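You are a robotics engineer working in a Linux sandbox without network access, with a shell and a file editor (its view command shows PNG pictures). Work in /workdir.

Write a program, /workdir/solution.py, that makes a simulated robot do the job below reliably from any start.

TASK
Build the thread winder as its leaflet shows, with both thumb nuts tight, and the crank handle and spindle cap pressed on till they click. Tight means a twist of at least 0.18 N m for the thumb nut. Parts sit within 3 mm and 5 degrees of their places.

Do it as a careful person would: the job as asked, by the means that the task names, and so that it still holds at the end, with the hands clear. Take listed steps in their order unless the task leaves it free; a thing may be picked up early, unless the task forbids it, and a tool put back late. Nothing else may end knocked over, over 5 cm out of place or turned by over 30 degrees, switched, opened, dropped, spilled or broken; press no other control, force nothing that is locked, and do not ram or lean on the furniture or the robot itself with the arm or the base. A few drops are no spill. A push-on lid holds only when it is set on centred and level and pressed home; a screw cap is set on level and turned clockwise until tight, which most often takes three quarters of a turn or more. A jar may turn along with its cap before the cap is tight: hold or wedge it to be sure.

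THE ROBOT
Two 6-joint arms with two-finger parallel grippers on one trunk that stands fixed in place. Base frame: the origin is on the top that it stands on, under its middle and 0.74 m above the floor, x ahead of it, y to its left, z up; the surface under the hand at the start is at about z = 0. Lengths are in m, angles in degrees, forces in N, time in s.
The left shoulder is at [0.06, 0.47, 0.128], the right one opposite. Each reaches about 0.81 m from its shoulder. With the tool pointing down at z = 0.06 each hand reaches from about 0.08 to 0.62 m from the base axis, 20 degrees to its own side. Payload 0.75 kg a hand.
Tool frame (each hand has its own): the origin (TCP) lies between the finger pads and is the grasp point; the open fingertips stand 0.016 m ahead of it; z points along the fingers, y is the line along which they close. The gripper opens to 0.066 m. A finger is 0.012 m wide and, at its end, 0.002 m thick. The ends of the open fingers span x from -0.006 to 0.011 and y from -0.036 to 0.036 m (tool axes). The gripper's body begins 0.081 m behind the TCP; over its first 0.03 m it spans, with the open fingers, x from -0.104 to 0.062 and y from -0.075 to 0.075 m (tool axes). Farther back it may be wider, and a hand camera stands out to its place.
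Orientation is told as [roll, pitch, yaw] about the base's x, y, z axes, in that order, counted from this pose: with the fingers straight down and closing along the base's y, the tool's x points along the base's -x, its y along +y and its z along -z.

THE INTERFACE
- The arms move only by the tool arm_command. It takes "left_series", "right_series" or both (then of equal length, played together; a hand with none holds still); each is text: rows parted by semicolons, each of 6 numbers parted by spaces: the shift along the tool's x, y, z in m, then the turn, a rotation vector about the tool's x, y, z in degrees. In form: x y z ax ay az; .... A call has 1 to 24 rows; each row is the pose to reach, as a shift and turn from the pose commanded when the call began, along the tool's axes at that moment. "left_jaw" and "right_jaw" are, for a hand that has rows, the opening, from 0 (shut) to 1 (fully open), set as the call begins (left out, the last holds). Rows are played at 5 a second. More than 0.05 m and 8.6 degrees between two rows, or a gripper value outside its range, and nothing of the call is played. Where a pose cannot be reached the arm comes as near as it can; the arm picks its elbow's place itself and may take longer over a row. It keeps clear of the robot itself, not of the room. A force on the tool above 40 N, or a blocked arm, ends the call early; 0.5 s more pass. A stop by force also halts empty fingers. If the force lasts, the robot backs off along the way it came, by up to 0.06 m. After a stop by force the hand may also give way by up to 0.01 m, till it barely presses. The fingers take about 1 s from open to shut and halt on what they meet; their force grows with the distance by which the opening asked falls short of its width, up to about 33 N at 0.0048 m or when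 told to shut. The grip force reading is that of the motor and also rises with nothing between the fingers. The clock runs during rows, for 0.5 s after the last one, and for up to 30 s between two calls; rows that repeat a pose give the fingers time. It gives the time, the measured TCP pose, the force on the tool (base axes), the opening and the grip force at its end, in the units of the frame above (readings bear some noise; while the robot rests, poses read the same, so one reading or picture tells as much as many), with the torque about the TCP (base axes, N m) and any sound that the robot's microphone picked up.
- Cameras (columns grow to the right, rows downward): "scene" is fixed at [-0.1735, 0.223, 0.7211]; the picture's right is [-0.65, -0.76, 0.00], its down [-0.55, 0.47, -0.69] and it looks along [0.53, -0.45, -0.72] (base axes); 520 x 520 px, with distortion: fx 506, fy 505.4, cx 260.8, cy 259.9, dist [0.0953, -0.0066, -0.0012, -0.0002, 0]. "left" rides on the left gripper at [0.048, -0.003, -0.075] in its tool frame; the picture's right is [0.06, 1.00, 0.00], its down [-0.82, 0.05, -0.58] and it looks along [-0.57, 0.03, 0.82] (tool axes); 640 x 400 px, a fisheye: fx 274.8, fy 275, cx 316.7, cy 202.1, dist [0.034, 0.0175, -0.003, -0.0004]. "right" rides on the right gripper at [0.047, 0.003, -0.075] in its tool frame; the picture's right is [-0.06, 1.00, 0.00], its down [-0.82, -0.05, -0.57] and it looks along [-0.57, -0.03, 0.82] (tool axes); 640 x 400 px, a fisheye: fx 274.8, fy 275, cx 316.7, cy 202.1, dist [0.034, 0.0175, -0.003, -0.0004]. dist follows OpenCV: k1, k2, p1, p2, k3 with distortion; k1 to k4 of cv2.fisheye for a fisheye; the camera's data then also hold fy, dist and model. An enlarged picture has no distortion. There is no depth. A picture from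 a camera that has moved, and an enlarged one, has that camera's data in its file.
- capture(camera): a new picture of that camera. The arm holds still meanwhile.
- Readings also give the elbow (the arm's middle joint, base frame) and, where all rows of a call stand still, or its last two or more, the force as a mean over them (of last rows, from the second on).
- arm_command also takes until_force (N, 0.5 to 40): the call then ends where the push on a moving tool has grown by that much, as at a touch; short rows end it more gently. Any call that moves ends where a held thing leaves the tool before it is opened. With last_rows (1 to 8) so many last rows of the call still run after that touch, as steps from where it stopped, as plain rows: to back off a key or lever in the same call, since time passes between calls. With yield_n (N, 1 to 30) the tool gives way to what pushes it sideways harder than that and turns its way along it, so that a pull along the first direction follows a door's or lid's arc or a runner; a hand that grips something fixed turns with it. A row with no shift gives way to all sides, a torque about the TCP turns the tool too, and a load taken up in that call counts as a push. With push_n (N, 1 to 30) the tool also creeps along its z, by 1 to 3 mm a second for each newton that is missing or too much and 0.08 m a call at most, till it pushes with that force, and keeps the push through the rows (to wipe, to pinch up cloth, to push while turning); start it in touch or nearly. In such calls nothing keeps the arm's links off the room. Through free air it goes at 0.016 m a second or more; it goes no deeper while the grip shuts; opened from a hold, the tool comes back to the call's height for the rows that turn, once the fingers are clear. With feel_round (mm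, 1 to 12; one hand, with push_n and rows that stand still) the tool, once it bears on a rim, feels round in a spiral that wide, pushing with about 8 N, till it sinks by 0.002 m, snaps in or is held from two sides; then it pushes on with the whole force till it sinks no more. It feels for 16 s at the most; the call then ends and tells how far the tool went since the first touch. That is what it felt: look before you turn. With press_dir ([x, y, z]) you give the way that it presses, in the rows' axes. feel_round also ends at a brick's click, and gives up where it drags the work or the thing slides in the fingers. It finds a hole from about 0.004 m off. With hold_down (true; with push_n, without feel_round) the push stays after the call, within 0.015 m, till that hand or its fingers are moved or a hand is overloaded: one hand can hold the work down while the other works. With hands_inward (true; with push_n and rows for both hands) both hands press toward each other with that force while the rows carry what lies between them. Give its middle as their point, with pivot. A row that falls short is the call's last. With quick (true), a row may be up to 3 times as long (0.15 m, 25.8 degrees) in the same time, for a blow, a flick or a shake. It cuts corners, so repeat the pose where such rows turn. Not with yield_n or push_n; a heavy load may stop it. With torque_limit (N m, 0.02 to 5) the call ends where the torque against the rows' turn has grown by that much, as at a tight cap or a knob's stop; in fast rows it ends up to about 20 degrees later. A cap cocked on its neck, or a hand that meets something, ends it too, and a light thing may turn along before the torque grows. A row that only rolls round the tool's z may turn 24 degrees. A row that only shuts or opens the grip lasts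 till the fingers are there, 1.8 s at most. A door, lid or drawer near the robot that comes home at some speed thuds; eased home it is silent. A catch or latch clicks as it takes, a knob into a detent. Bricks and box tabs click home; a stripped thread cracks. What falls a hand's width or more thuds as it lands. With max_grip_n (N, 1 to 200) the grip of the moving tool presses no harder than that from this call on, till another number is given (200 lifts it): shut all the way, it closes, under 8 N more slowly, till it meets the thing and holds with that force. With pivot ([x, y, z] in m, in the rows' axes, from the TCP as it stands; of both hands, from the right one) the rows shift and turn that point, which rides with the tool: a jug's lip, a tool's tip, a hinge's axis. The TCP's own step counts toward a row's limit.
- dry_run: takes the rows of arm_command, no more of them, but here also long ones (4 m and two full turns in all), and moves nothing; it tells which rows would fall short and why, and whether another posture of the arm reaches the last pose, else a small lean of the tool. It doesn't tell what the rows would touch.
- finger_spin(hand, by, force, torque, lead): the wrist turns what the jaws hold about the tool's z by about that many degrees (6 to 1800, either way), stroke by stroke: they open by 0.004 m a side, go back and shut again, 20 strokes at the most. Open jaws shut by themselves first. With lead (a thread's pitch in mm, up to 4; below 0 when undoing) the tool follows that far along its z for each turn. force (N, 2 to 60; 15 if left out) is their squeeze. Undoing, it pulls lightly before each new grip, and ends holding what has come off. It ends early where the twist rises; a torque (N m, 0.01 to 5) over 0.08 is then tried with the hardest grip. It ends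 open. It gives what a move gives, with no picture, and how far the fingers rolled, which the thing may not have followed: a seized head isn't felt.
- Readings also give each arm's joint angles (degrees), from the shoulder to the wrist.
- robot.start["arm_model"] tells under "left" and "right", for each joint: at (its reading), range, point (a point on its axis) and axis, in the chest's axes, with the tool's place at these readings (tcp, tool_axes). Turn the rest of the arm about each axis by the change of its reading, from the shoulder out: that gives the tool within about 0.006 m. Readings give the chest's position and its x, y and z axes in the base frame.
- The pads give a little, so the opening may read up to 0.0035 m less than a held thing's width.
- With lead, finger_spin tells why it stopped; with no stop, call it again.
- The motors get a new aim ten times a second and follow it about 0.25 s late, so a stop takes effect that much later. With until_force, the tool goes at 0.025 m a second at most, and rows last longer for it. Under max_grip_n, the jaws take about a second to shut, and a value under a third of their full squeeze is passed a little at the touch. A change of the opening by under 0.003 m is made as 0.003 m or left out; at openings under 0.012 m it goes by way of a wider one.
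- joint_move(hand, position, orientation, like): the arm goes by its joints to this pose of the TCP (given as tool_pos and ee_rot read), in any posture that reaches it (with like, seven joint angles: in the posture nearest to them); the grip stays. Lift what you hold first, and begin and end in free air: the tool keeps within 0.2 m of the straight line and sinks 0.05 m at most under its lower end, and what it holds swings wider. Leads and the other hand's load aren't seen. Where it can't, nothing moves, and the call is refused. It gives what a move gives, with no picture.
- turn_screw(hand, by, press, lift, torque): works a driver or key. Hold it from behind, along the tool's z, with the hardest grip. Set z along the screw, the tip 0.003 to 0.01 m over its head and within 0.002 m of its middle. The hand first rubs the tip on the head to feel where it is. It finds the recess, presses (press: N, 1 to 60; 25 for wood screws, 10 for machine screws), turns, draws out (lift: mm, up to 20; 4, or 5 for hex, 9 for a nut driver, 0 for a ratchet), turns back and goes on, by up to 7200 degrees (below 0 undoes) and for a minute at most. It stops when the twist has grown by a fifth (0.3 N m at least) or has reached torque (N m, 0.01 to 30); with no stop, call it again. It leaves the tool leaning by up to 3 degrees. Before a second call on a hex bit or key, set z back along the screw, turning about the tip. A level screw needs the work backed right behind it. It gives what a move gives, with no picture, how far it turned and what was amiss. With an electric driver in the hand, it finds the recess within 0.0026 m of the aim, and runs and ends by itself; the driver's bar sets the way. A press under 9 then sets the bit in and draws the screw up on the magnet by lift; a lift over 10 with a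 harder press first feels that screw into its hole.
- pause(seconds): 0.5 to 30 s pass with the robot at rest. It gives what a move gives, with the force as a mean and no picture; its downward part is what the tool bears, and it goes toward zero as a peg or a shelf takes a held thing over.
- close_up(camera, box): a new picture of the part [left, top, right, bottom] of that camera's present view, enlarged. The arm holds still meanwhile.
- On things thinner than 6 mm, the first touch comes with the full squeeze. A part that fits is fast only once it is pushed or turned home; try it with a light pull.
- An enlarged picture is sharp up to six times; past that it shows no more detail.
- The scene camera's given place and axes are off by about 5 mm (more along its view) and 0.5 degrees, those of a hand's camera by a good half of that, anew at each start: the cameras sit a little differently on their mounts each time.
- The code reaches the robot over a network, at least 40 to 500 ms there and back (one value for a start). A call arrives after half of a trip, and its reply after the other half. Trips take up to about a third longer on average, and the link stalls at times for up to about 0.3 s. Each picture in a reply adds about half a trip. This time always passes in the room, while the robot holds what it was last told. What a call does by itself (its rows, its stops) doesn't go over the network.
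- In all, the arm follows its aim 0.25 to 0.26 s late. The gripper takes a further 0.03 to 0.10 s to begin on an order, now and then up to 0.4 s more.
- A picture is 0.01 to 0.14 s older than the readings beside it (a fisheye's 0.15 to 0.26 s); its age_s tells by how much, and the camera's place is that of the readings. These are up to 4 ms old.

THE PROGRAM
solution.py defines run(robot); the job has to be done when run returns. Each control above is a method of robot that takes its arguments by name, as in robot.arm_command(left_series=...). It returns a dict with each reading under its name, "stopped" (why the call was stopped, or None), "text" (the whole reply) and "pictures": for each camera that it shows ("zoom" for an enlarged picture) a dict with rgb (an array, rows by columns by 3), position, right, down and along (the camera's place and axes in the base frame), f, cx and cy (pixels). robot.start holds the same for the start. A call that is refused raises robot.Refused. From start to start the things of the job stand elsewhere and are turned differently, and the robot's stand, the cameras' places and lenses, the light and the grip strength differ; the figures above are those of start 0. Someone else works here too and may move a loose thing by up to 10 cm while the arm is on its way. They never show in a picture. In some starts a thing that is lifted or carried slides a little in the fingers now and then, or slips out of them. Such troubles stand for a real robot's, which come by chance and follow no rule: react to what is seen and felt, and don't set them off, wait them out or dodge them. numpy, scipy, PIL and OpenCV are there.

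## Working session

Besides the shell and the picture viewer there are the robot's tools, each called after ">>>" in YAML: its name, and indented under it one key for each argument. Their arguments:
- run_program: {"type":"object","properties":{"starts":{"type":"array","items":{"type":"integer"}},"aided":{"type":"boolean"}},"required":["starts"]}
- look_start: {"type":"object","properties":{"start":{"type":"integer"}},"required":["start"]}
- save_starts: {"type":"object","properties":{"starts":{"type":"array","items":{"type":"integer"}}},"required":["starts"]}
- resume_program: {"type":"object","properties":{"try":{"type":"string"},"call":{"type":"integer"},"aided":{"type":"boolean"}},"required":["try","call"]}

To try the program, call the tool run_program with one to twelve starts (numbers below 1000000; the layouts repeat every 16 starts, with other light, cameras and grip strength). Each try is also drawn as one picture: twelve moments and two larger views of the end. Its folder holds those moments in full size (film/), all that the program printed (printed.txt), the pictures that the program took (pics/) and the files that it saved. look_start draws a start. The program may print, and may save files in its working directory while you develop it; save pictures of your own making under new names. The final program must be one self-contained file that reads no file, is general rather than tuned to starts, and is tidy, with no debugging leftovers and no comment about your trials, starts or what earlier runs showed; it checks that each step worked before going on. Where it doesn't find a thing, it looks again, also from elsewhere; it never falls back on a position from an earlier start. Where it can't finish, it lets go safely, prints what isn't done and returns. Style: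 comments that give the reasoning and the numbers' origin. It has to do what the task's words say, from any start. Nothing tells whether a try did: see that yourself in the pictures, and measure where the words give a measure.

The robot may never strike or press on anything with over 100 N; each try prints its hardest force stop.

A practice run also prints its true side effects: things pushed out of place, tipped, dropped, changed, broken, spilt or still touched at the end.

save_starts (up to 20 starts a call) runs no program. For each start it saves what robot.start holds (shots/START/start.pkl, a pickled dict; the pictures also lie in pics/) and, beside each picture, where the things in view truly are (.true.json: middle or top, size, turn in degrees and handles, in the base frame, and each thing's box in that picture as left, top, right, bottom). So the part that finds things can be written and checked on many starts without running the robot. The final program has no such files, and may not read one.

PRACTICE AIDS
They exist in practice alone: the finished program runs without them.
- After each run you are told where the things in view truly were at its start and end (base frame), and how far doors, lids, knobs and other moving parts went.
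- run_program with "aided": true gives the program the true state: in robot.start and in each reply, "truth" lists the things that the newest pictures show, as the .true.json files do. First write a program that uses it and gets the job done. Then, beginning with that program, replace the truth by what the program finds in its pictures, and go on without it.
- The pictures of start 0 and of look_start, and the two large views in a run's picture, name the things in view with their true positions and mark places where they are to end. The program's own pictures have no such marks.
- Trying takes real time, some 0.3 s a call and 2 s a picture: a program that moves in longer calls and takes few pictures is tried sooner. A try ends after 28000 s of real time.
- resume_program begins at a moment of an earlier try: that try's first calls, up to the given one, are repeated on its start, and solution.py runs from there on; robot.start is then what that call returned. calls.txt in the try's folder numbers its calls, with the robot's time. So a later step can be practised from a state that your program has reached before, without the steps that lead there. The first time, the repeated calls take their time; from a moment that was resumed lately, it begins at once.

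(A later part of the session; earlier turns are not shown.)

>>> run_program:
  starts: [2]

```text
start 2: the program ran to its end; ended at 5 s after 12 calls; force stops 0; side effects: none; picture: runs/004_start2/film.png
truly, at the start (base frame, m): winder base middle [0.25, -0.224, 0.033], turned -82.0 degrees; large red gear middle [0.239, 0.011, 0.026], turned -89.0 degrees; white gear middle [0.361, 0.005, 0.006], turned -87.0 degrees; green spindle gear middle [0.431, 0.036, 0.05], turned -97.0 degrees; bridge plate middle [0.38, -0.154, 0.014], turned -91.0 degrees; spacer sleeve middle [0.442, -0.032, 0.009], turned -100.0 degrees; spacer sleeve middle [0.473, -0.086, 0.009], turned -97.0 degrees; empty yellow core middle [0.316, -0.421, 0.031], turned -110.0 degrees; thread guide middle [0.34, -0.495, 0.036], turned -82.0 degrees; tension disc middle [0.395, -0.373, 0.005], turned -95.0 degrees; tension disc middle [0.432, -0.313, 0.005], turned -97.0 degrees; teal thread spool middle [0.464, -0.412, 0.046], turned -82.0 degrees; thumb nut middle [0.468, -0.125, 0.007], turned 88.0 degrees; thumb nut middle [0.457, -0.194, 0.007], turned 104.0 degrees; crank handle middle [0.197, -0.502, 0.019], turned -86.0 degrees; spindle cap middle [0.263, -0.466, 0.008], turned 91.0 degrees
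truly, at the end (base frame, m): winder base middle [0.25, -0.224, 0.033], turned -82.0 degrees; large red gear middle [0.239, 0.011, 0.026], turned -89.0 degrees; white gear middle [0.361, 0.005, 0.006], turned -87.0 degrees; green spindle gear middle [0.431, 0.036, 0.05], turned -97.0 degrees; bridge plate middle [0.38, -0.154, 0.014], turned -91.0 degrees; spacer sleeve middle [0.442, -0.032, 0.009], turned -100.0 degrees; spacer sleeve middle [0.473, -0.086, 0.009], turned -97.0 degrees; empty yellow core middle [0.316, -0.421, 0.031], turned -110.0 degrees; thread guide middle [0.34, -0.495, 0.036], turned -82.0 degrees; tension disc middle [0.395, -0.373, 0.005], turned -95.0 degrees; tension disc middle [0.432, -0.313, 0.005], turned -97.0 degrees; teal thread spool middle [0.464, -0.412, 0.046], turned -82.0 degrees; thumb nut middle [0.468, -0.125, 0.007], turned 88.0 degrees; thumb nut middle [0.457, -0.194, 0.007], turned 104.0 degrees; crank handle middle [0.197, -0.502, 0.019], turned -86.0 degrees; spindle cap middle [0.263, -0.466, 0.008], turned 91.0 degrees
```

```bash
cd /workdir; cat > mont.py <<'E'
import sys
from PIL import Image, ImageDraw
def mont(files,out,cols=3,scale=1.0,label=True):
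    ims=[Image.open(f).convert('RGB') if isinstance(f,str) else Image.fromarray(f) for f in files]
    ims=[i.resize((int(i.width*scale),int(i.height*scale)),Image.LANCZOS) for i in ims]
    w=max(i.width for i in ims);h=max(i.height for i in ims)
    rows=(len(ims)+cols-1)//cols
    W=Image.new('RGB',(w*cols,h*rows))
    for k,i in enumerate(ims):
        if label and isinstance(files[k],str): ImageDraw.Draw(i).text((3,3),files[k].split('/')[-1],fill=(255,0,255))
        W.paste(i,(w*(k%cols),h*(k//cols)))
    W.save(out)
if __name__=='__main__':
    mont(sys.argv[4:],sys.argv[1],int(sys.argv[2]),float(sys.argv[3]))
E
ls runs/004_start2/pics/*zoom.png; F=($(ls runs/004_start2/pics/*zoom.png)); python3 mont.py pics/leafA.png 3 1 ${F[@]:0:6};  python3 mont.py pics/leafB.png 3 1 ${F[@]:6:6}
```

```text
runs/004_start2/pics/001_zoom.png
runs/004_start2/pics/002_zoom.png
runs/004_start2/pics/003_zoom.png
runs/004_start2/pics/004_zoom.png
runs/004_start2/pics/005_zoom.png
runs/004_start2/pics/006_zoom.png
runs/004_start2/pics/007_zoom.png
runs/004_start2/pics/008_zoom.png
runs/004_start2/pics/009_zoom.png
runs/004_start2/pics/010_zoom.png
runs/004_start2/pics/011_zoom.png
runs/004_start2/pics/012_zoom.png
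```

View /workdir/pics/leafA.png

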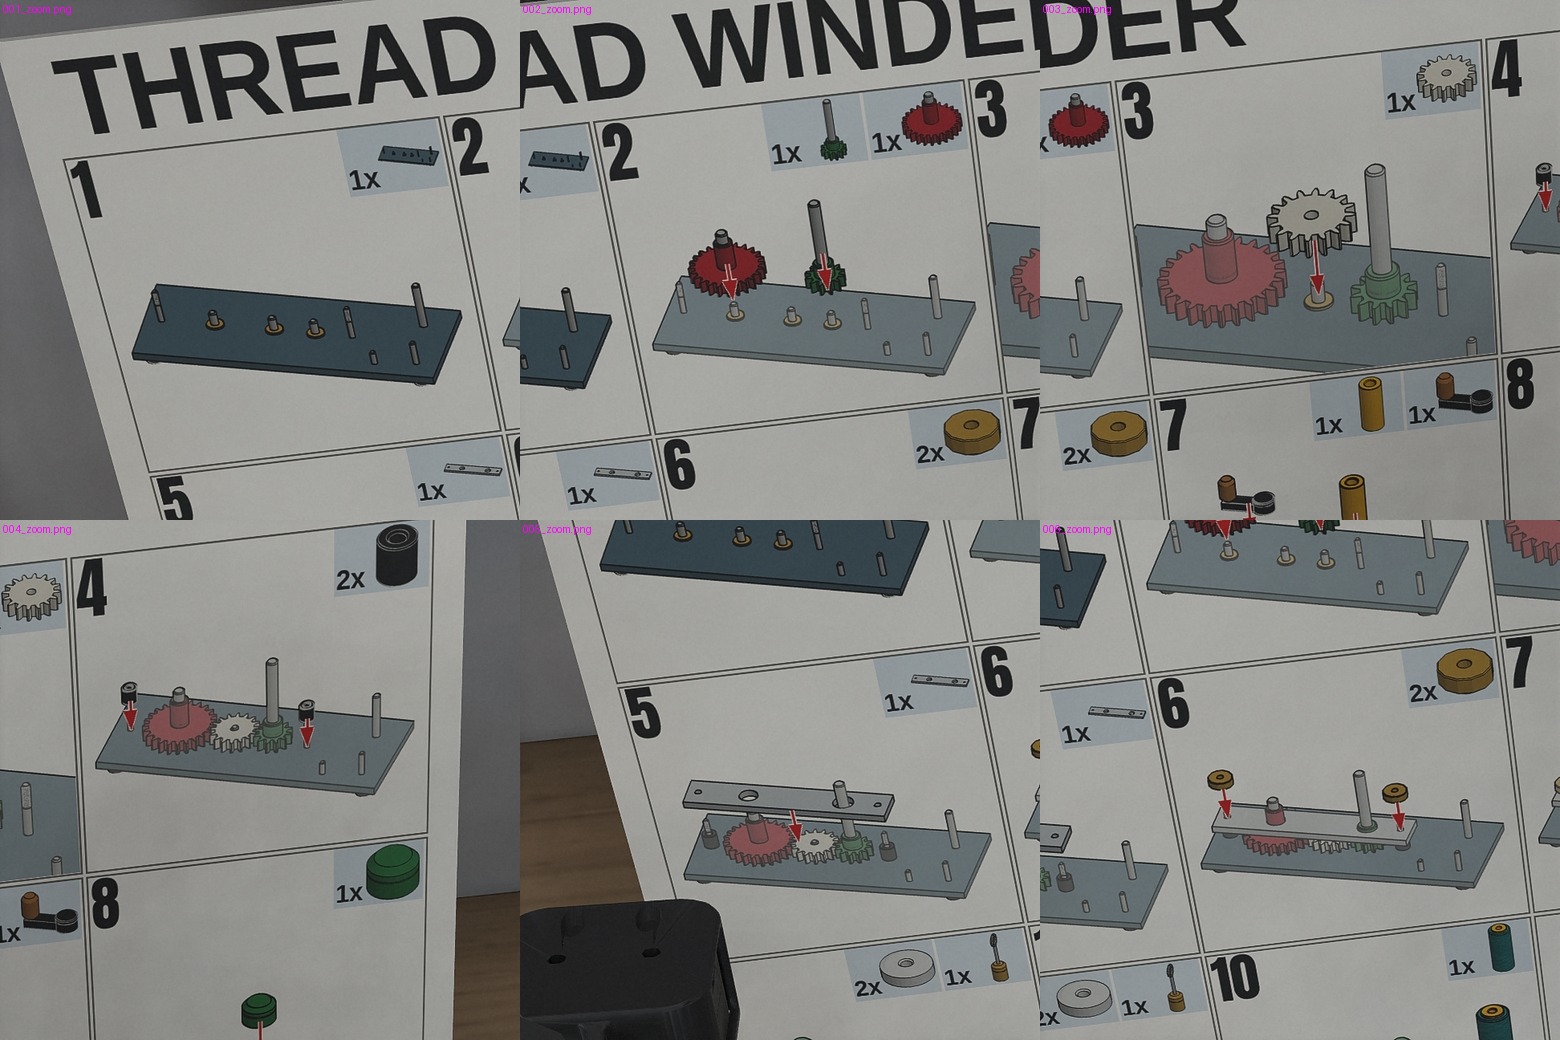

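View /workdir/pics/leafB.png

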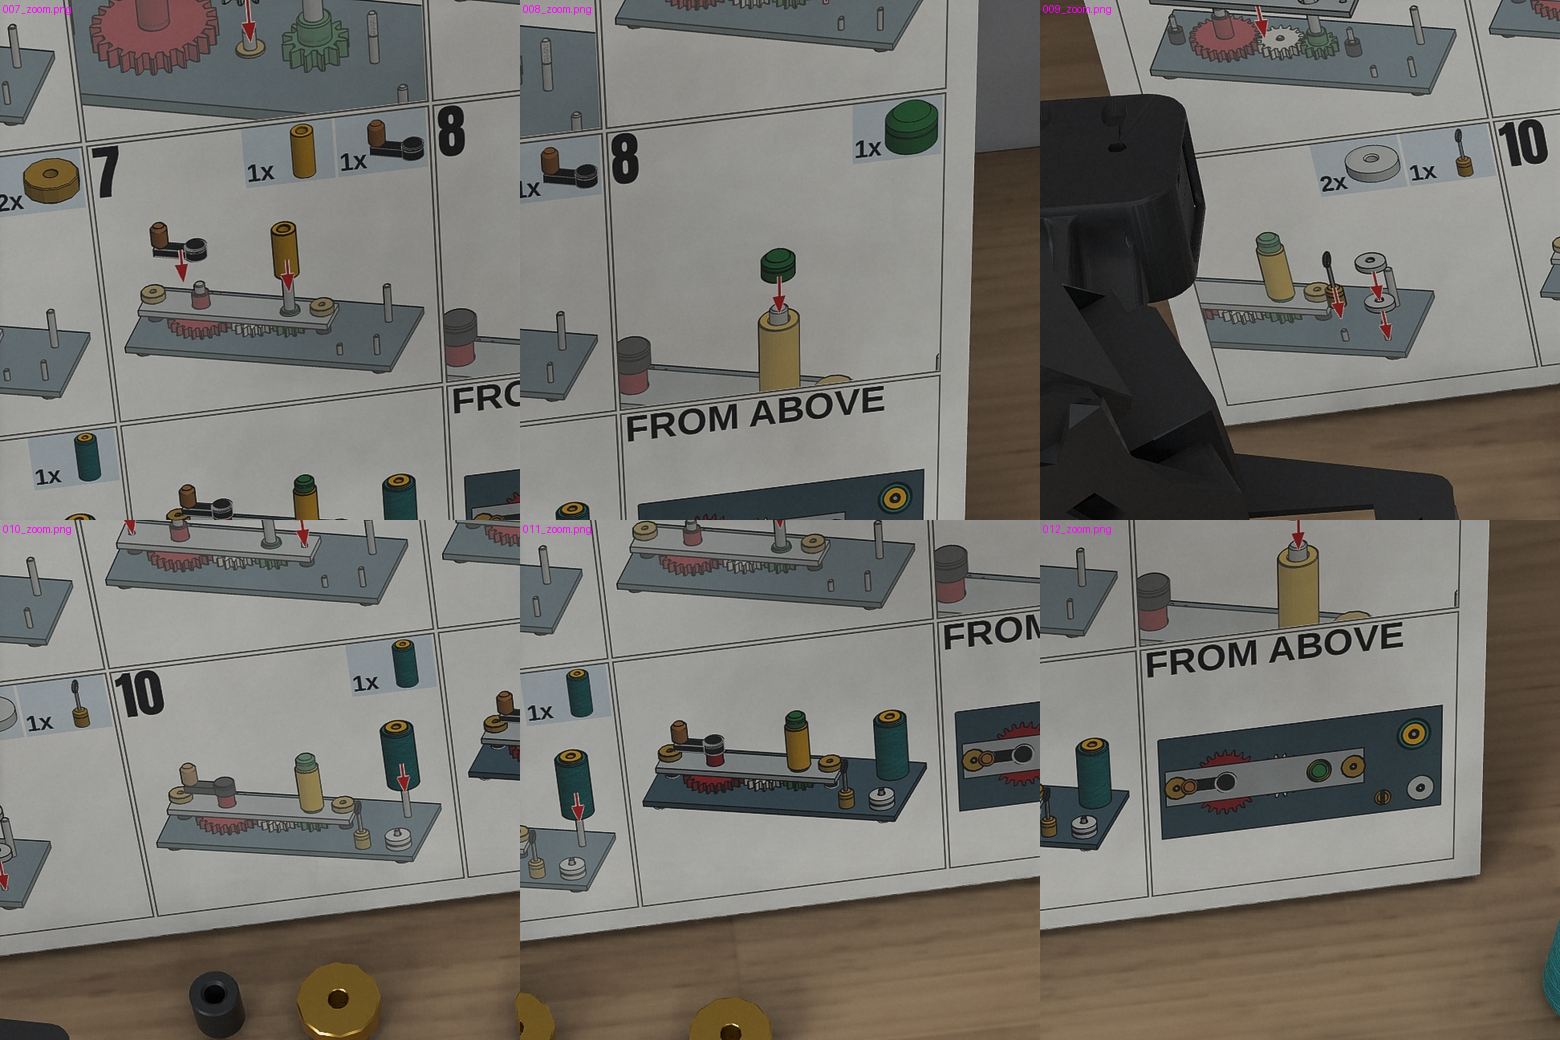

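```bash
cd /workdir; cat > solution.py <<'E'
import numpy as np, os, sys, time, inspect
def proj(p,X):
    d=np.array(X)-p['position']; x=d@p['right']/(d@p['along']); y=d@p['down']/(d@p['along'])
    r2=x*x+y*y;k=p['dist'];s=1+k[0]*r2+k[1]*r2*r2
    return p['cx']+p['f']*x*s,p['cy']+p['fy']*y*s
def run(robot):
    print(os.getcwd(), os.cpu_count(), sys.version)
    print([k for k in robot.start])
    p=robot.start['pictures']['scene']
    for t in robot.start['truth']['things'] if isinstance(robot.start['truth'],dict) else robot.start['truth']:
        print(t)
    for X in [(0.238,-0.15,0.02),(0.238,-0.24,0.02),(0.238,-0.34,0.02),(0.231,0.021,0.02),(0.373,0.077,0.05),(0.371,-0.14,0.01),(0.371,-0.26,0.01),(0.186,-0.486,0.02),(0.353,-0.374,0.04),(0.255,-0.452,0.03),(0.299,-0.507,0.01),(0.41,-0.403,0.045)]:
        u,v=proj(p,X)
        r=robot.close_up(camera='scene',box=[int(u-43),int(v-43),int(u+44),int(v+44)])
    print(r.keys())
E
```

```text
(no output)
```

>>> run_program:
  starts: [5]
  aided: true

```text
start 5: the program ran to its end; ended at 5 s after 12 calls; force stops 0; side effects: none; picture: runs/005_start5/film.png
truly, at the start (base frame, m): winder base middle [0.238, -0.233, 0.033], turned -95.0 degrees; large red gear middle [0.231, 0.021, 0.026], turned -97.0 degrees; white gear middle [0.389, -0.024, 0.006], turned -114.0 degrees; green spindle gear middle [0.373, 0.077, 0.05], turned -86.0 degrees; bridge plate middle [0.371, -0.196, 0.014], turned -92.0 degrees; spacer sleeve middle [0.461, -0.011, 0.009], turned -93.0 degrees; spacer sleeve middle [0.323, 0.022, 0.009], turned -103.0 degrees; empty yellow core middle [0.255, -0.452, 0.031], turned -92.0 degrees; thread guide middle [0.353, -0.374, 0.036], turned -102.0 degrees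; tension disc middle [0.44, -0.289, 0.005], turned -81.0 degrees; tension disc middle [0.383, -0.458, 0.005], turned -112.0 degrees; teal thread spool middle [0.41, -0.403, 0.046], turned -94.0 degrees; thumb nut middle [0.459, -0.131, 0.007], turned 92.0 degrees; thumb nut middle [0.448, -0.219, 0.007], turned 93.0 degrees; crank handle middle [0.186, -0.486, 0.019], turned -117.0 degrees; spindle cap middle [0.299, -0.507, 0.008], turned 79.0 degrees
truly, at the end (base frame, m): winder base middle [0.238, -0.233, 0.033], turned -95.0 degrees; large red gear middle [0.231, 0.021, 0.026], turned -97.0 degrees; white gear middle [0.389, -0.024, 0.006], turned -114.0 degrees; green spindle gear middle [0.373, 0.077, 0.05], turned -86.0 degrees; bridge plate middle [0.371, -0.196, 0.014], turned -92.0 degrees; spacer sleeve middle [0.461, -0.011, 0.009], turned -93.0 degrees; spacer sleeve middle [0.323, 0.022, 0.009], turned -103.0 degrees; empty yellow core middle [0.255, -0.452, 0.031], turned -92.0 degrees; thread guide middle [0.353, -0.374, 0.036], turned -102.0 degrees; tension disc middle [0.44, -0.289, 0.005], turned -81.0 degrees; tension disc middle [0.383, -0.458, 0.005], turned -112.0 degrees; teal thread spool middle [0.41, -0.403, 0.046], turned -94.0 degrees; thumb nut middle [0.459, -0.131, 0.007], turned 92.0 degrees; thumb nut middle [0.448, -0.219, 0.007], turned 93.0 degrees; crank handle middle [0.186, -0.486, 0.019], turned -117.0 degrees; spindle cap middle [0.299, -0.507, 0.008], turned 79.0 degrees
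orce', 'right_joint angles', 'right_elbow', 'chest position', 'chest axes', 'truth', 'pictures', 'arm_model']
{'name': 'winder base', 'centre': [0.238, -0.233, 0.033], 'size': [0.31, 0.12, 0.066], 'yaw': -95.0, 'tilt': 0, 'foot_top_z': [0.0, 0.066]}
{'name': 'large red gear', 'centre': [0.231, 0.021, 0.026], 'size': [0.077, 0.077, 0.052], 'yaw': -97.0, 'tilt': 0, 'foot_top_z': [0.0, 0.052]}
{'name': 'white gear', 'centre': [0.389, -0.024, 0.006], 'size': [0.052, 0.052, 0.012], 'yaw': -114.0, 'tilt': 0, 'foot_top_z': [0.0, 0.012]}
{'name': 'green spindle gear', 'centre': [0.373, 0.077, 0.05], 'size': [0.041, 0.041, 0.099], 'yaw': -86.0, 'tilt': 0, 'foot_top_z': [0.0, 0.099]}
{'name': 'bridge plate', 'centre': [0.371, -0.196, 0.014], 'size': [0.218, 0.042, 0.008], 'yaw': -92.0, 'tilt': 0, 'foot_top_z': [0.01, 0.018]}
{'name': 'spacer sleeve', 'centre': [0.461, -0.011, 0.009], 'size': [0.016, 0.016, 0.017], 'yaw': -93.0, 'tilt': 0, 'foot_top_z': [0.0, 0.017]}
{'name': 'spacer sleeve', 'centre': [0.323, 0.022, 0.009], 'size': [0.016, 0.016, 0.017], 'yaw': -103.0, 'tilt': 0, 'foot_top_z': [0.0, 0.017]}
{'name': 'empty yellow core', 'centre': [0.255, -0.452, 0.031], 'size': [0.027, 0.027, 0.062], 'yaw': -92.0, 'tilt': 0, 'foot_top_z': [0.0, 0.062]}
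{'name': 'thread guide', 'centre': [0.353, -0.374, 0.036], 'size': [0.018, 0.018, 0.072], 'yaw': -102.0, 'tilt': 0, 'foot_top_z': [0.0, 0.072]}
{'name': 'tension disc', 'centre': [0.44, -0.289, 0.005], 'size': [0.03, 0.03, 0.009], 'yaw': -81.0, 'tilt': 0, 'foot_top_z': [0.0, 0.009]}
{'name': 'tension disc', 'centre': [0.383, -0.458, 0.005], 'size': [0.03, 0.03, 0.009], 'yaw': -112.0, 'tilt': 0, 'foot_top_z': [0.0, 0.009]}
{'name': 'teal thread spool', 'centre': [0.41, -0.403, 0.046], 'size': [0.037, 0.037, 0.092], 'yaw': -94.0, 'tilt': 0, 'foot_top_z': [0.0, 0.092]}
{'name': 'thumb nut', 'centre': [0.459, -0.131, 0.007], 'size': [0.027, 0.027, 0.013], 'yaw': 92.0, 'tilt': 0, 'foot_top_z': [0.0, 0.013]}
{'name': 'thumb nut', 'centre': [0.448, -0.219, 0.007], 'size': [0.027, 0.027, 0.013], 'yaw': 93.0, 'tilt': 0, 'foot_top_z': [0.0, 0.013]}
{'name': 'crank handle', 'centre': [0.186, -0.486, 0.019], 'size': [0.061, 0.024, 0.038], 'yaw': -117.0, 'tilt': 0, 'foot_top_z': [0.0, 0.038]}
{'name': 'spindle cap', 'centre': [0.299, -0.507, 0.008], 'size': [0.022, 0.022, 0.015], 'yaw': 79.0, 'tilt': 0, 'foot_top_z': [0.0, 0.015]}
dict_keys(['stopped', 'text', '6.00 times; it has an f, cx and cy of its own', 'truth', 'pictures'])
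```

```bash
cd /workdir; head -c 300 runs/005_start5/printed.txt; F=($(ls runs/005_start5/pics/*zoom.png)); python3 mont.py pics/a.png 3 1 ${F[@]:0:6};  python3 mont.py pics/b.png 3 1 ${F[@]:6:6}
```

```text
/workdir/runs/005_start5 2 3.13.15 (main, Aug  5 2026, 12:25:43) [GCC 15.3.0]
['stopped', 'text', 'time_s', 'left_tool_pos', 'left_ee_rot', 'left_contact_force', 'left_torque', 'left_finger_gap', 'left_grasp_force', 'left_joint angles', 'left_elbow', 'right_tool_pos', 'right_ee_rot', 'right_contact_
```

View /workdir/pics/a.png

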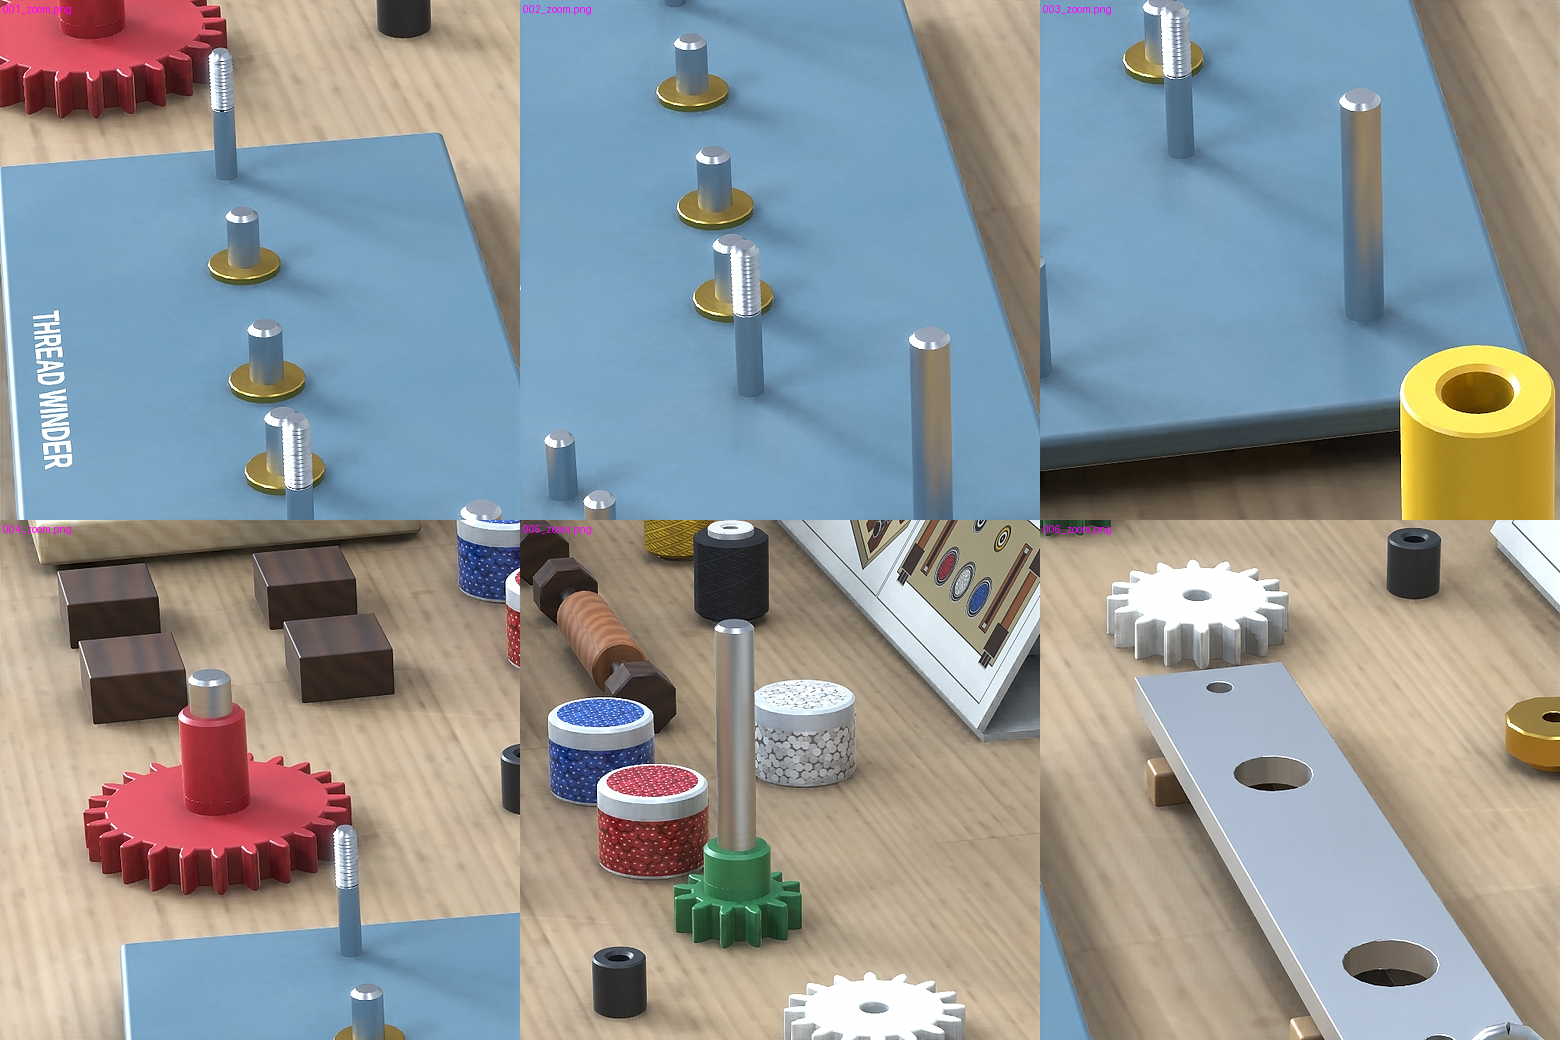

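View /workdir/pics/b.png

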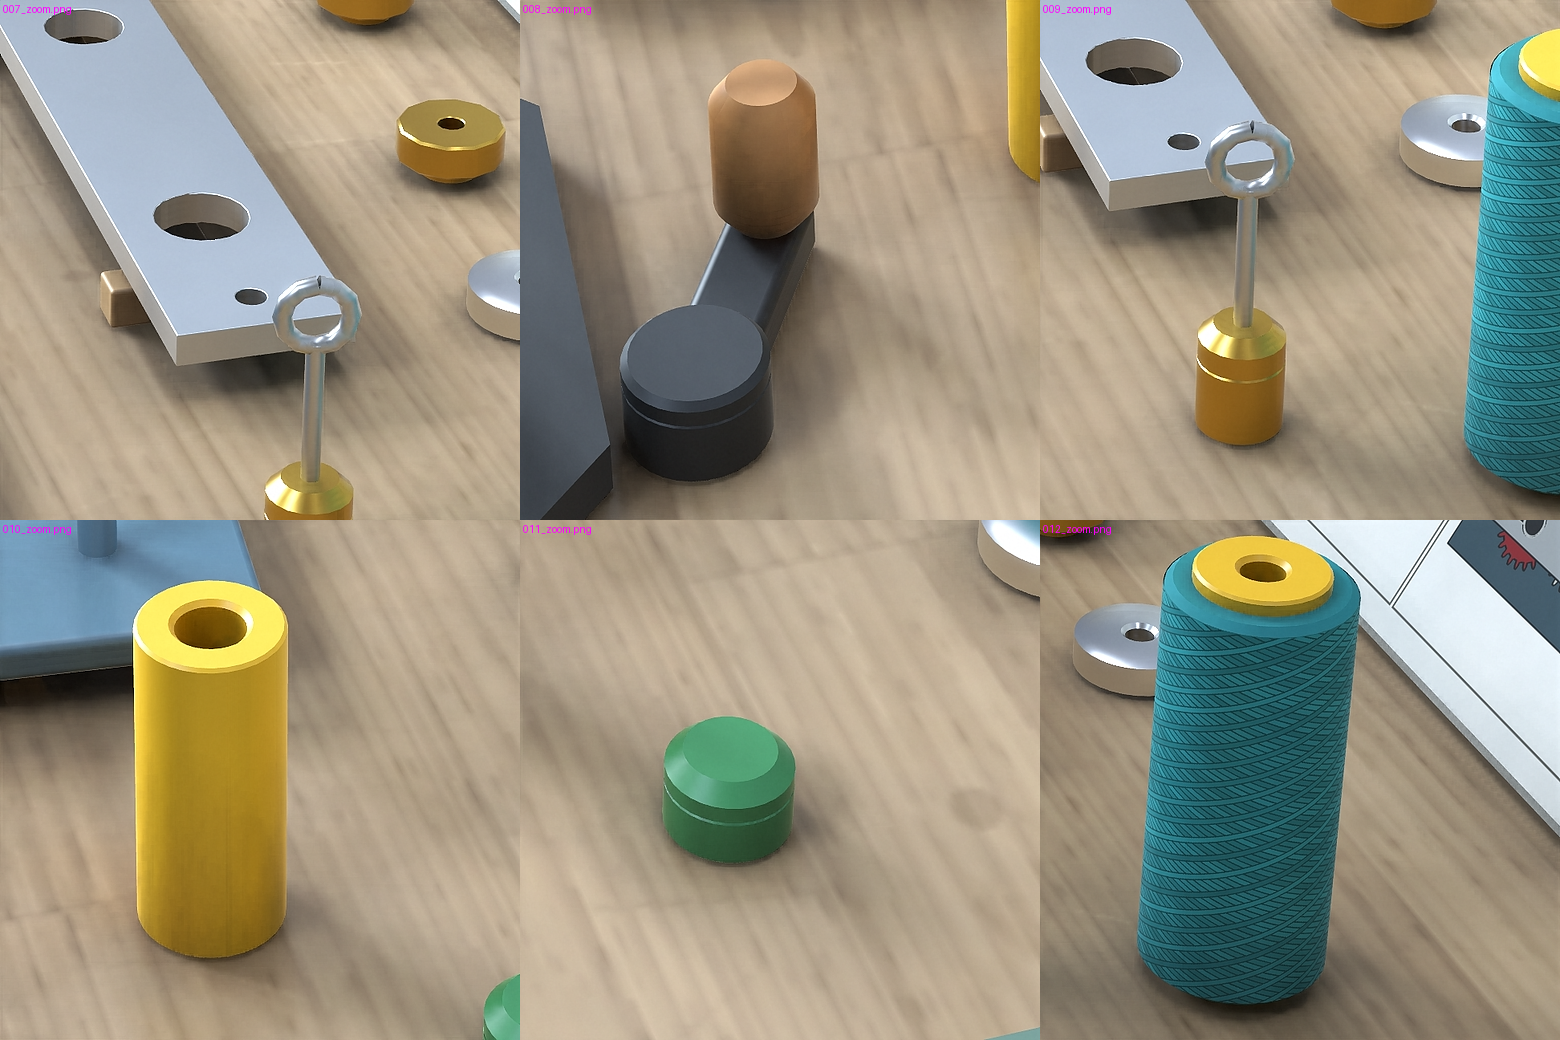

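```bash
cd /workdir; mkdir -p dev; cat > dev/lib0.py <<'E'
import numpy as np, pickle, time
from scipy.spatial.transform import Rotation as Rot
R0=np.diag([-1.,1,-1])
def rpy2R(r): return Rot.from_euler('xyz',r,degrees=True).as_matrix()@R0
def R2rpy(R): return Rot.from_matrix(R@R0).as_euler('xyz',degrees=True)
class Arm:
    def __init__(s,robot,side):
        s.r=robot;s.side=side;s.last=robot.start
        s.cp,s.cR=s.pose(); s.log=[]
    def pose(s): return np.array(s.last[s.side+'_tool_pos']),rpy2R(s.last[s.side+'_ee_rot'])
    def note(s,tag):
        l=s.last;d=s.side
        print(tag,'t',l['time_s'],'cmd',s.cp.round(4),R2rpy(s.cR).round(1),'err',((np.array(l[d+'_tool_pos'])-s.cp)*1000).round(1),(np.array(l[d+'_ee_rot'])-R2rpy(s.cR)).round(1),'F',l[d+'_contact_force'],'gap',l[d+'_finger_gap'],l[d+'_grasp_force'],l['stopped'])
    def jm(s,p,rpy):
        s.last=s.r.joint_move(hand=s.side,position=list(map(float,p)),orientation=list(map(float,rpy)))
        s.cp=np.array(p,float);s.cR=rpy2R(rpy);s.note('jm');return s.last
    def go(s,p,rpy=None,jaw=None,step=0.03,hold=0,**kw):
        R=s.cR if rpy is None else rpy2R(rpy)
        d=s.cR.T@(np.array(p)-s.cp); w=Rot.from_matrix(s.cR.T@R).as_rotvec(degrees=True)
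        n=max(1,int(np.ceil(max(np.linalg.norm(d)/step,np.linalg.norm(w)/8))))
        rows=[np.r_[d,w]*min(1,(i+1)/n) for i in range(n+hold)]
        a={s.side+'_series':'; '.join(' '.join('%.5f'%v for v in r) for r in rows)}
        if jaw is not None:a[s.side+'_jaw']=jaw
        s.last=s.r.arm_command(**a,**kw);s.cp=np.array(p,float);s.cR=R;s.note('go');return s.last
E
cat > solution.py <<'E'
import sys; sys.path.insert(0,'/workdir/dev')
from lib0 import *
def run(robot):
    a=Arm(robot,'right'); out=[]
    t=time.time()
    r=a.jm([0.25,-0.23,0.2],[0,0,0]); print(r['text'], r['pictures'].keys(),time.time()-t)
    t=time.time()
    r=a.go([0.25,-0.23,0.15]); print(r['text'], r['pictures'].keys(),time.time()-t)
    out.append(r)
    t=time.time()
    r=robot.capture(camera='right'); print(r['text'], r['pictures'].keys(),time.time()-t);out.append(r)
    r=a.go([0.25,-0.23,0.1]);out.append(r)
    r=robot.capture(camera='right');out.append(r)
    t=time.time()
    r=robot.close_up(camera='right',box=[220,20,420,220]);print(r['text'],time.time()-t,{k:v for k,v in r['pictures']['zoom'].items() if k!='rgb'},r['pictures']['zoom']['rgb'].shape);out.append(r)
    r=robot.close_up(camera='right',box=[160,0,480,200]);print(r['text'],{k:v for k,v in r['pictures']['zoom'].items() if k!='rgb'},r['pictures']['zoom']['rgb'].shape);out.append(r)
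    r=a.go([0.25,-0.23,0.1],jaw=0,hold=6);out.append(r)
    r=robot.capture(camera='right');out.append(r)
    r=robot.close_up(camera='right',box=[260,100,380,200]);out.append(r)
    for d in [0.0005,0.001,0.0015,0.002,0.003,0.004,0.003,0.002,0.001,0,-0.001,-0.002]:
        a.go([0.25+d,-0.23,0.1])
    for d in [0.0005,0.001,0.0015,0.002,0.003,0.004,0.003,0.002,0.001,0,-0.001,-0.002]:
        a.go([0.25,-0.23+d,0.1])
    for d in [0.0005,0.001,0.0015,0.002,0.003,0.004,0.003,0.002,0.001,0,-0.001,-0.002]:
        a.go([0.25,-0.23,0.1+d])
    pickle.dump(out,open('out.pkl','wb'))
E
```

```text
(no output)
```

>>> run_program:
  starts: [5]

```text
start 5: the program ran to its end; ended at 48 s after 46 calls; force stops 0; side effects: none; picture: runs/006_start5/film.png
truly, at the start (base frame, m): winder base middle [0.238, -0.233, 0.033], turned -95.0 degrees; large red gear middle [0.231, 0.021, 0.026], turned -97.0 degrees; white gear middle [0.389, -0.024, 0.006], turned -114.0 degrees; green spindle gear middle [0.373, 0.077, 0.05], turned -86.0 degrees; bridge plate middle [0.371, -0.196, 0.014], turned -92.0 degrees; spacer sleeve middle [0.461, -0.011, 0.009], turned -93.0 degrees; spacer sleeve middle [0.323, 0.022, 0.009], turned -103.0 degrees; empty yellow core middle [0.255, -0.452, 0.031], turned -92.0 degrees; thread guide middle [0.353, -0.374, 0.036], turned -102.0 degrees; tension disc middle [0.44, -0.289, 0.005], turned -81.0 degrees; tension disc middle [0.383, -0.458, 0.005], turned -112.0 degrees; teal thread spool middle [0.41, -0.403, 0.046], turned -94.0 degrees; thumb nut middle [0.459, -0.131, 0.007], turned 92.0 degrees; thumb nut middle [0.448, -0.219, 0.007], turned 93.0 degrees; crank handle middle [0.186, -0.486, 0.019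], turned -117.0 degrees; spindle cap middle [0.299, -0.507, 0.008], turned 79.0 degrees
truly, at the end (base frame, m): winder base middle [0.238, -0.233, 0.033], turned -95.0 degrees; large red gear middle [0.231, 0.021, 0.026], turned -97.0 degrees; white gear middle [0.389, -0.024, 0.006], turned -114.0 degrees; green spindle gear middle [0.373, 0.077, 0.05], turned -86.0 degrees; bridge plate middle [0.371, -0.196, 0.014], turned -92.0 degrees; spacer sleeve middle [0.461, -0.011, 0.009], turned -93.0 degrees; spacer sleeve middle [0.323, 0.022, 0.009], turned -103.0 degrees; empty yellow core middle [0.255, -0.452, 0.031], turned -92.0 degrees; thread guide middle [0.353, -0.374, 0.036], turned -102.0 degrees; tension disc middle [0.44, -0.289, 0.005], turned -81.0 degrees; tension disc middle [0.383, -0.458, 0.005], turned -112.0 degrees; teal thread spool middle [0.41, -0.403, 0.046], turned -94.0 degrees; thumb nut middle [0.459, -0.131, 0.007], turned 92.0 degrees; thumb nut middle [0.448, -0.219, 0.007], turned 93.0 degrees; crank handle middle [0.186, -0.486, 0.019], turned -117.0 degrees; spindle cap middle [0.299, -0.507, 0.008], turned 79.0 degrees
.9, -1.2] gap 0.0 24.6 None
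go t 27.8 cmd [ 0.25  -0.227  0.1  ] [0. 0. 0.] err [-2.4 -4.4 -5.7] [-0.9  0.6 -0.1] F [-2.7, -6.0, -1.5] gap 0.0 24.5 None
go t 28.7 cmd [ 0.25  -0.226  0.1  ] [0. 0. 0.] err [-2.3 -5.3 -5.6] [-0.9  0.6  0. ] F [-3.6, -4.7, -1.4] gap 0.0 24.0 None
go t 29.8 cmd [ 0.25  -0.227  0.1  ] [0. 0. 0.] err [-2.5 -4.4 -5.4] [-1.   0.7  0. ] F [-2.9, -4.1, -0.9] gap 0.0 24.1 None
go t 30.8 cmd [ 0.25  -0.228  0.1  ] [0. 0. 0.] err [-2.5 -3.3 -5.4] [-0.9  0.6  0. ] F [0.1, -1.0, 0.4] gap 0.0 23.7 None
go t 31.9 cmd [ 0.25  -0.229  0.1  ] [0. 0. 0.] err [-2.5 -2.3 -5.3] [-0.9  0.6  0. ] F [-0.1, 0.5, 0.6] gap 0.0 24.6 None
go t 32.9 cmd [ 0.25 -0.23  0.1 ] [0. 0. 0.] err [-2.4 -1.3 -5.3] [-0.9  0.6  0. ] F [1.3, 2.9, 0.6] gap 0.0 24.3 None
go t 34.1 cmd [ 0.25  -0.231  0.1  ] [0. 0. 0.] err [-2.4 -0.3 -5.4] [-0.9  0.6  0. ] F [2.3, 5.2, 0.9] gap 0.0 24.4 None
go t 35.2 cmd [ 0.25  -0.232  0.1  ] [0. 0. 0.] err [-3.1 -0.2 -6.3] [-1.   0.7  0. ] F [3.3, 6.2, 0.0] gap 0.0 24.1 None
go t 36.3 cmd [ 0.25   -0.23    0.1005] [0. 0. 0.] err [-3.  -2.1 -6.9] [-1.   0.6  0. ] F [1.3, 2.0, -2.0] gap 0.0 23.9 None
go t 37.4 cmd [ 0.25  -0.23   0.101] [0. 0. 0.] err [-3.4 -2.6 -7.4] [-1.1  0.8  0. ] F [-0.5, -1.0, -2.8] gap 0.0 24.4 None
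go t 38.4 cmd [ 0.25   -0.23    0.1015] [0. 0. 0.] err [-3.3 -2.6 -7.7] [-1.1  0.7  0. ] F [-0.2, -0.8, -2.0] gap 0.0 24.2 None
go t 39.5 cmd [ 0.25  -0.23   0.102] [0. 0. 0.] err [-3.8 -3.1 -8.1] [-1.2  0.9  0. ] F [-0.1, -0.8, -3.0] gap 0.0 23.5 None
go t 40.6 cmd [ 0.25  -0.23   0.103] [0. 0. 0.] err [-4.1 -3.5 -8.9] [-1.4  1.   0. ] F [-0.9, -0.1, -4.5] gap 0.0 24.5 None
go t 41.5 cmd [ 0.25  -0.23   0.104] [0. 0. 0.] err [-4.2 -3.5 -9.3] [-1.5  1.   0. ] F [-0.6, -0.9, -4.4] gap 0.0 24.4 None
go t 42.6 cmd [ 0.25  -0.23   0.103] [0. 0. 0.] err [-3.8 -3.1 -8.1] [-1.4  1.   0. ] F [0.2, 0.0, -1.7] gap 0.0 24.4 None
go t 43.6 cmd [ 0.25  -0.23   0.102] [0. 0. 0.] err [-3.4 -2.5 -6.9] [-1.2  0.8  0. ] F [1.5, 1.8, -1.3] gap 0.0 24.0 None
go t 44.6 cmd [ 0.25  -0.23   0.101] [0. 0. 0.] err [-3.  -2.  -5.9] [-1.1  0.7  0. ] F [0.3, 1.3, -1.1] gap 0.0 24.8 None
go t 45.6 cmd [ 0.25 -0.23  0.1 ] [0. 0. 0.] err [-2.6 -1.9 -4.6] [-0.9  0.6  0. ] F [1.2, 3.3, 0.6] gap 0.0 24.0 None
go t 46.6 cmd [ 0.25  -0.23   0.099] [0. 0. 0.] err [-2.2 -1.5 -3.7] [-0.8  0.5  0. ] F [-0.2, 0.1, 0.8] gap 0.0 24.6 None
go t 47.6 cmd [ 0.25  -0.23   0.098] [0. 0. 0.] err [-1.6 -0.8 -3.1] [-0.6  0.4  0. ] F [-0.1, 1.5, 3.0] gap 0.0 24.1 None
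```

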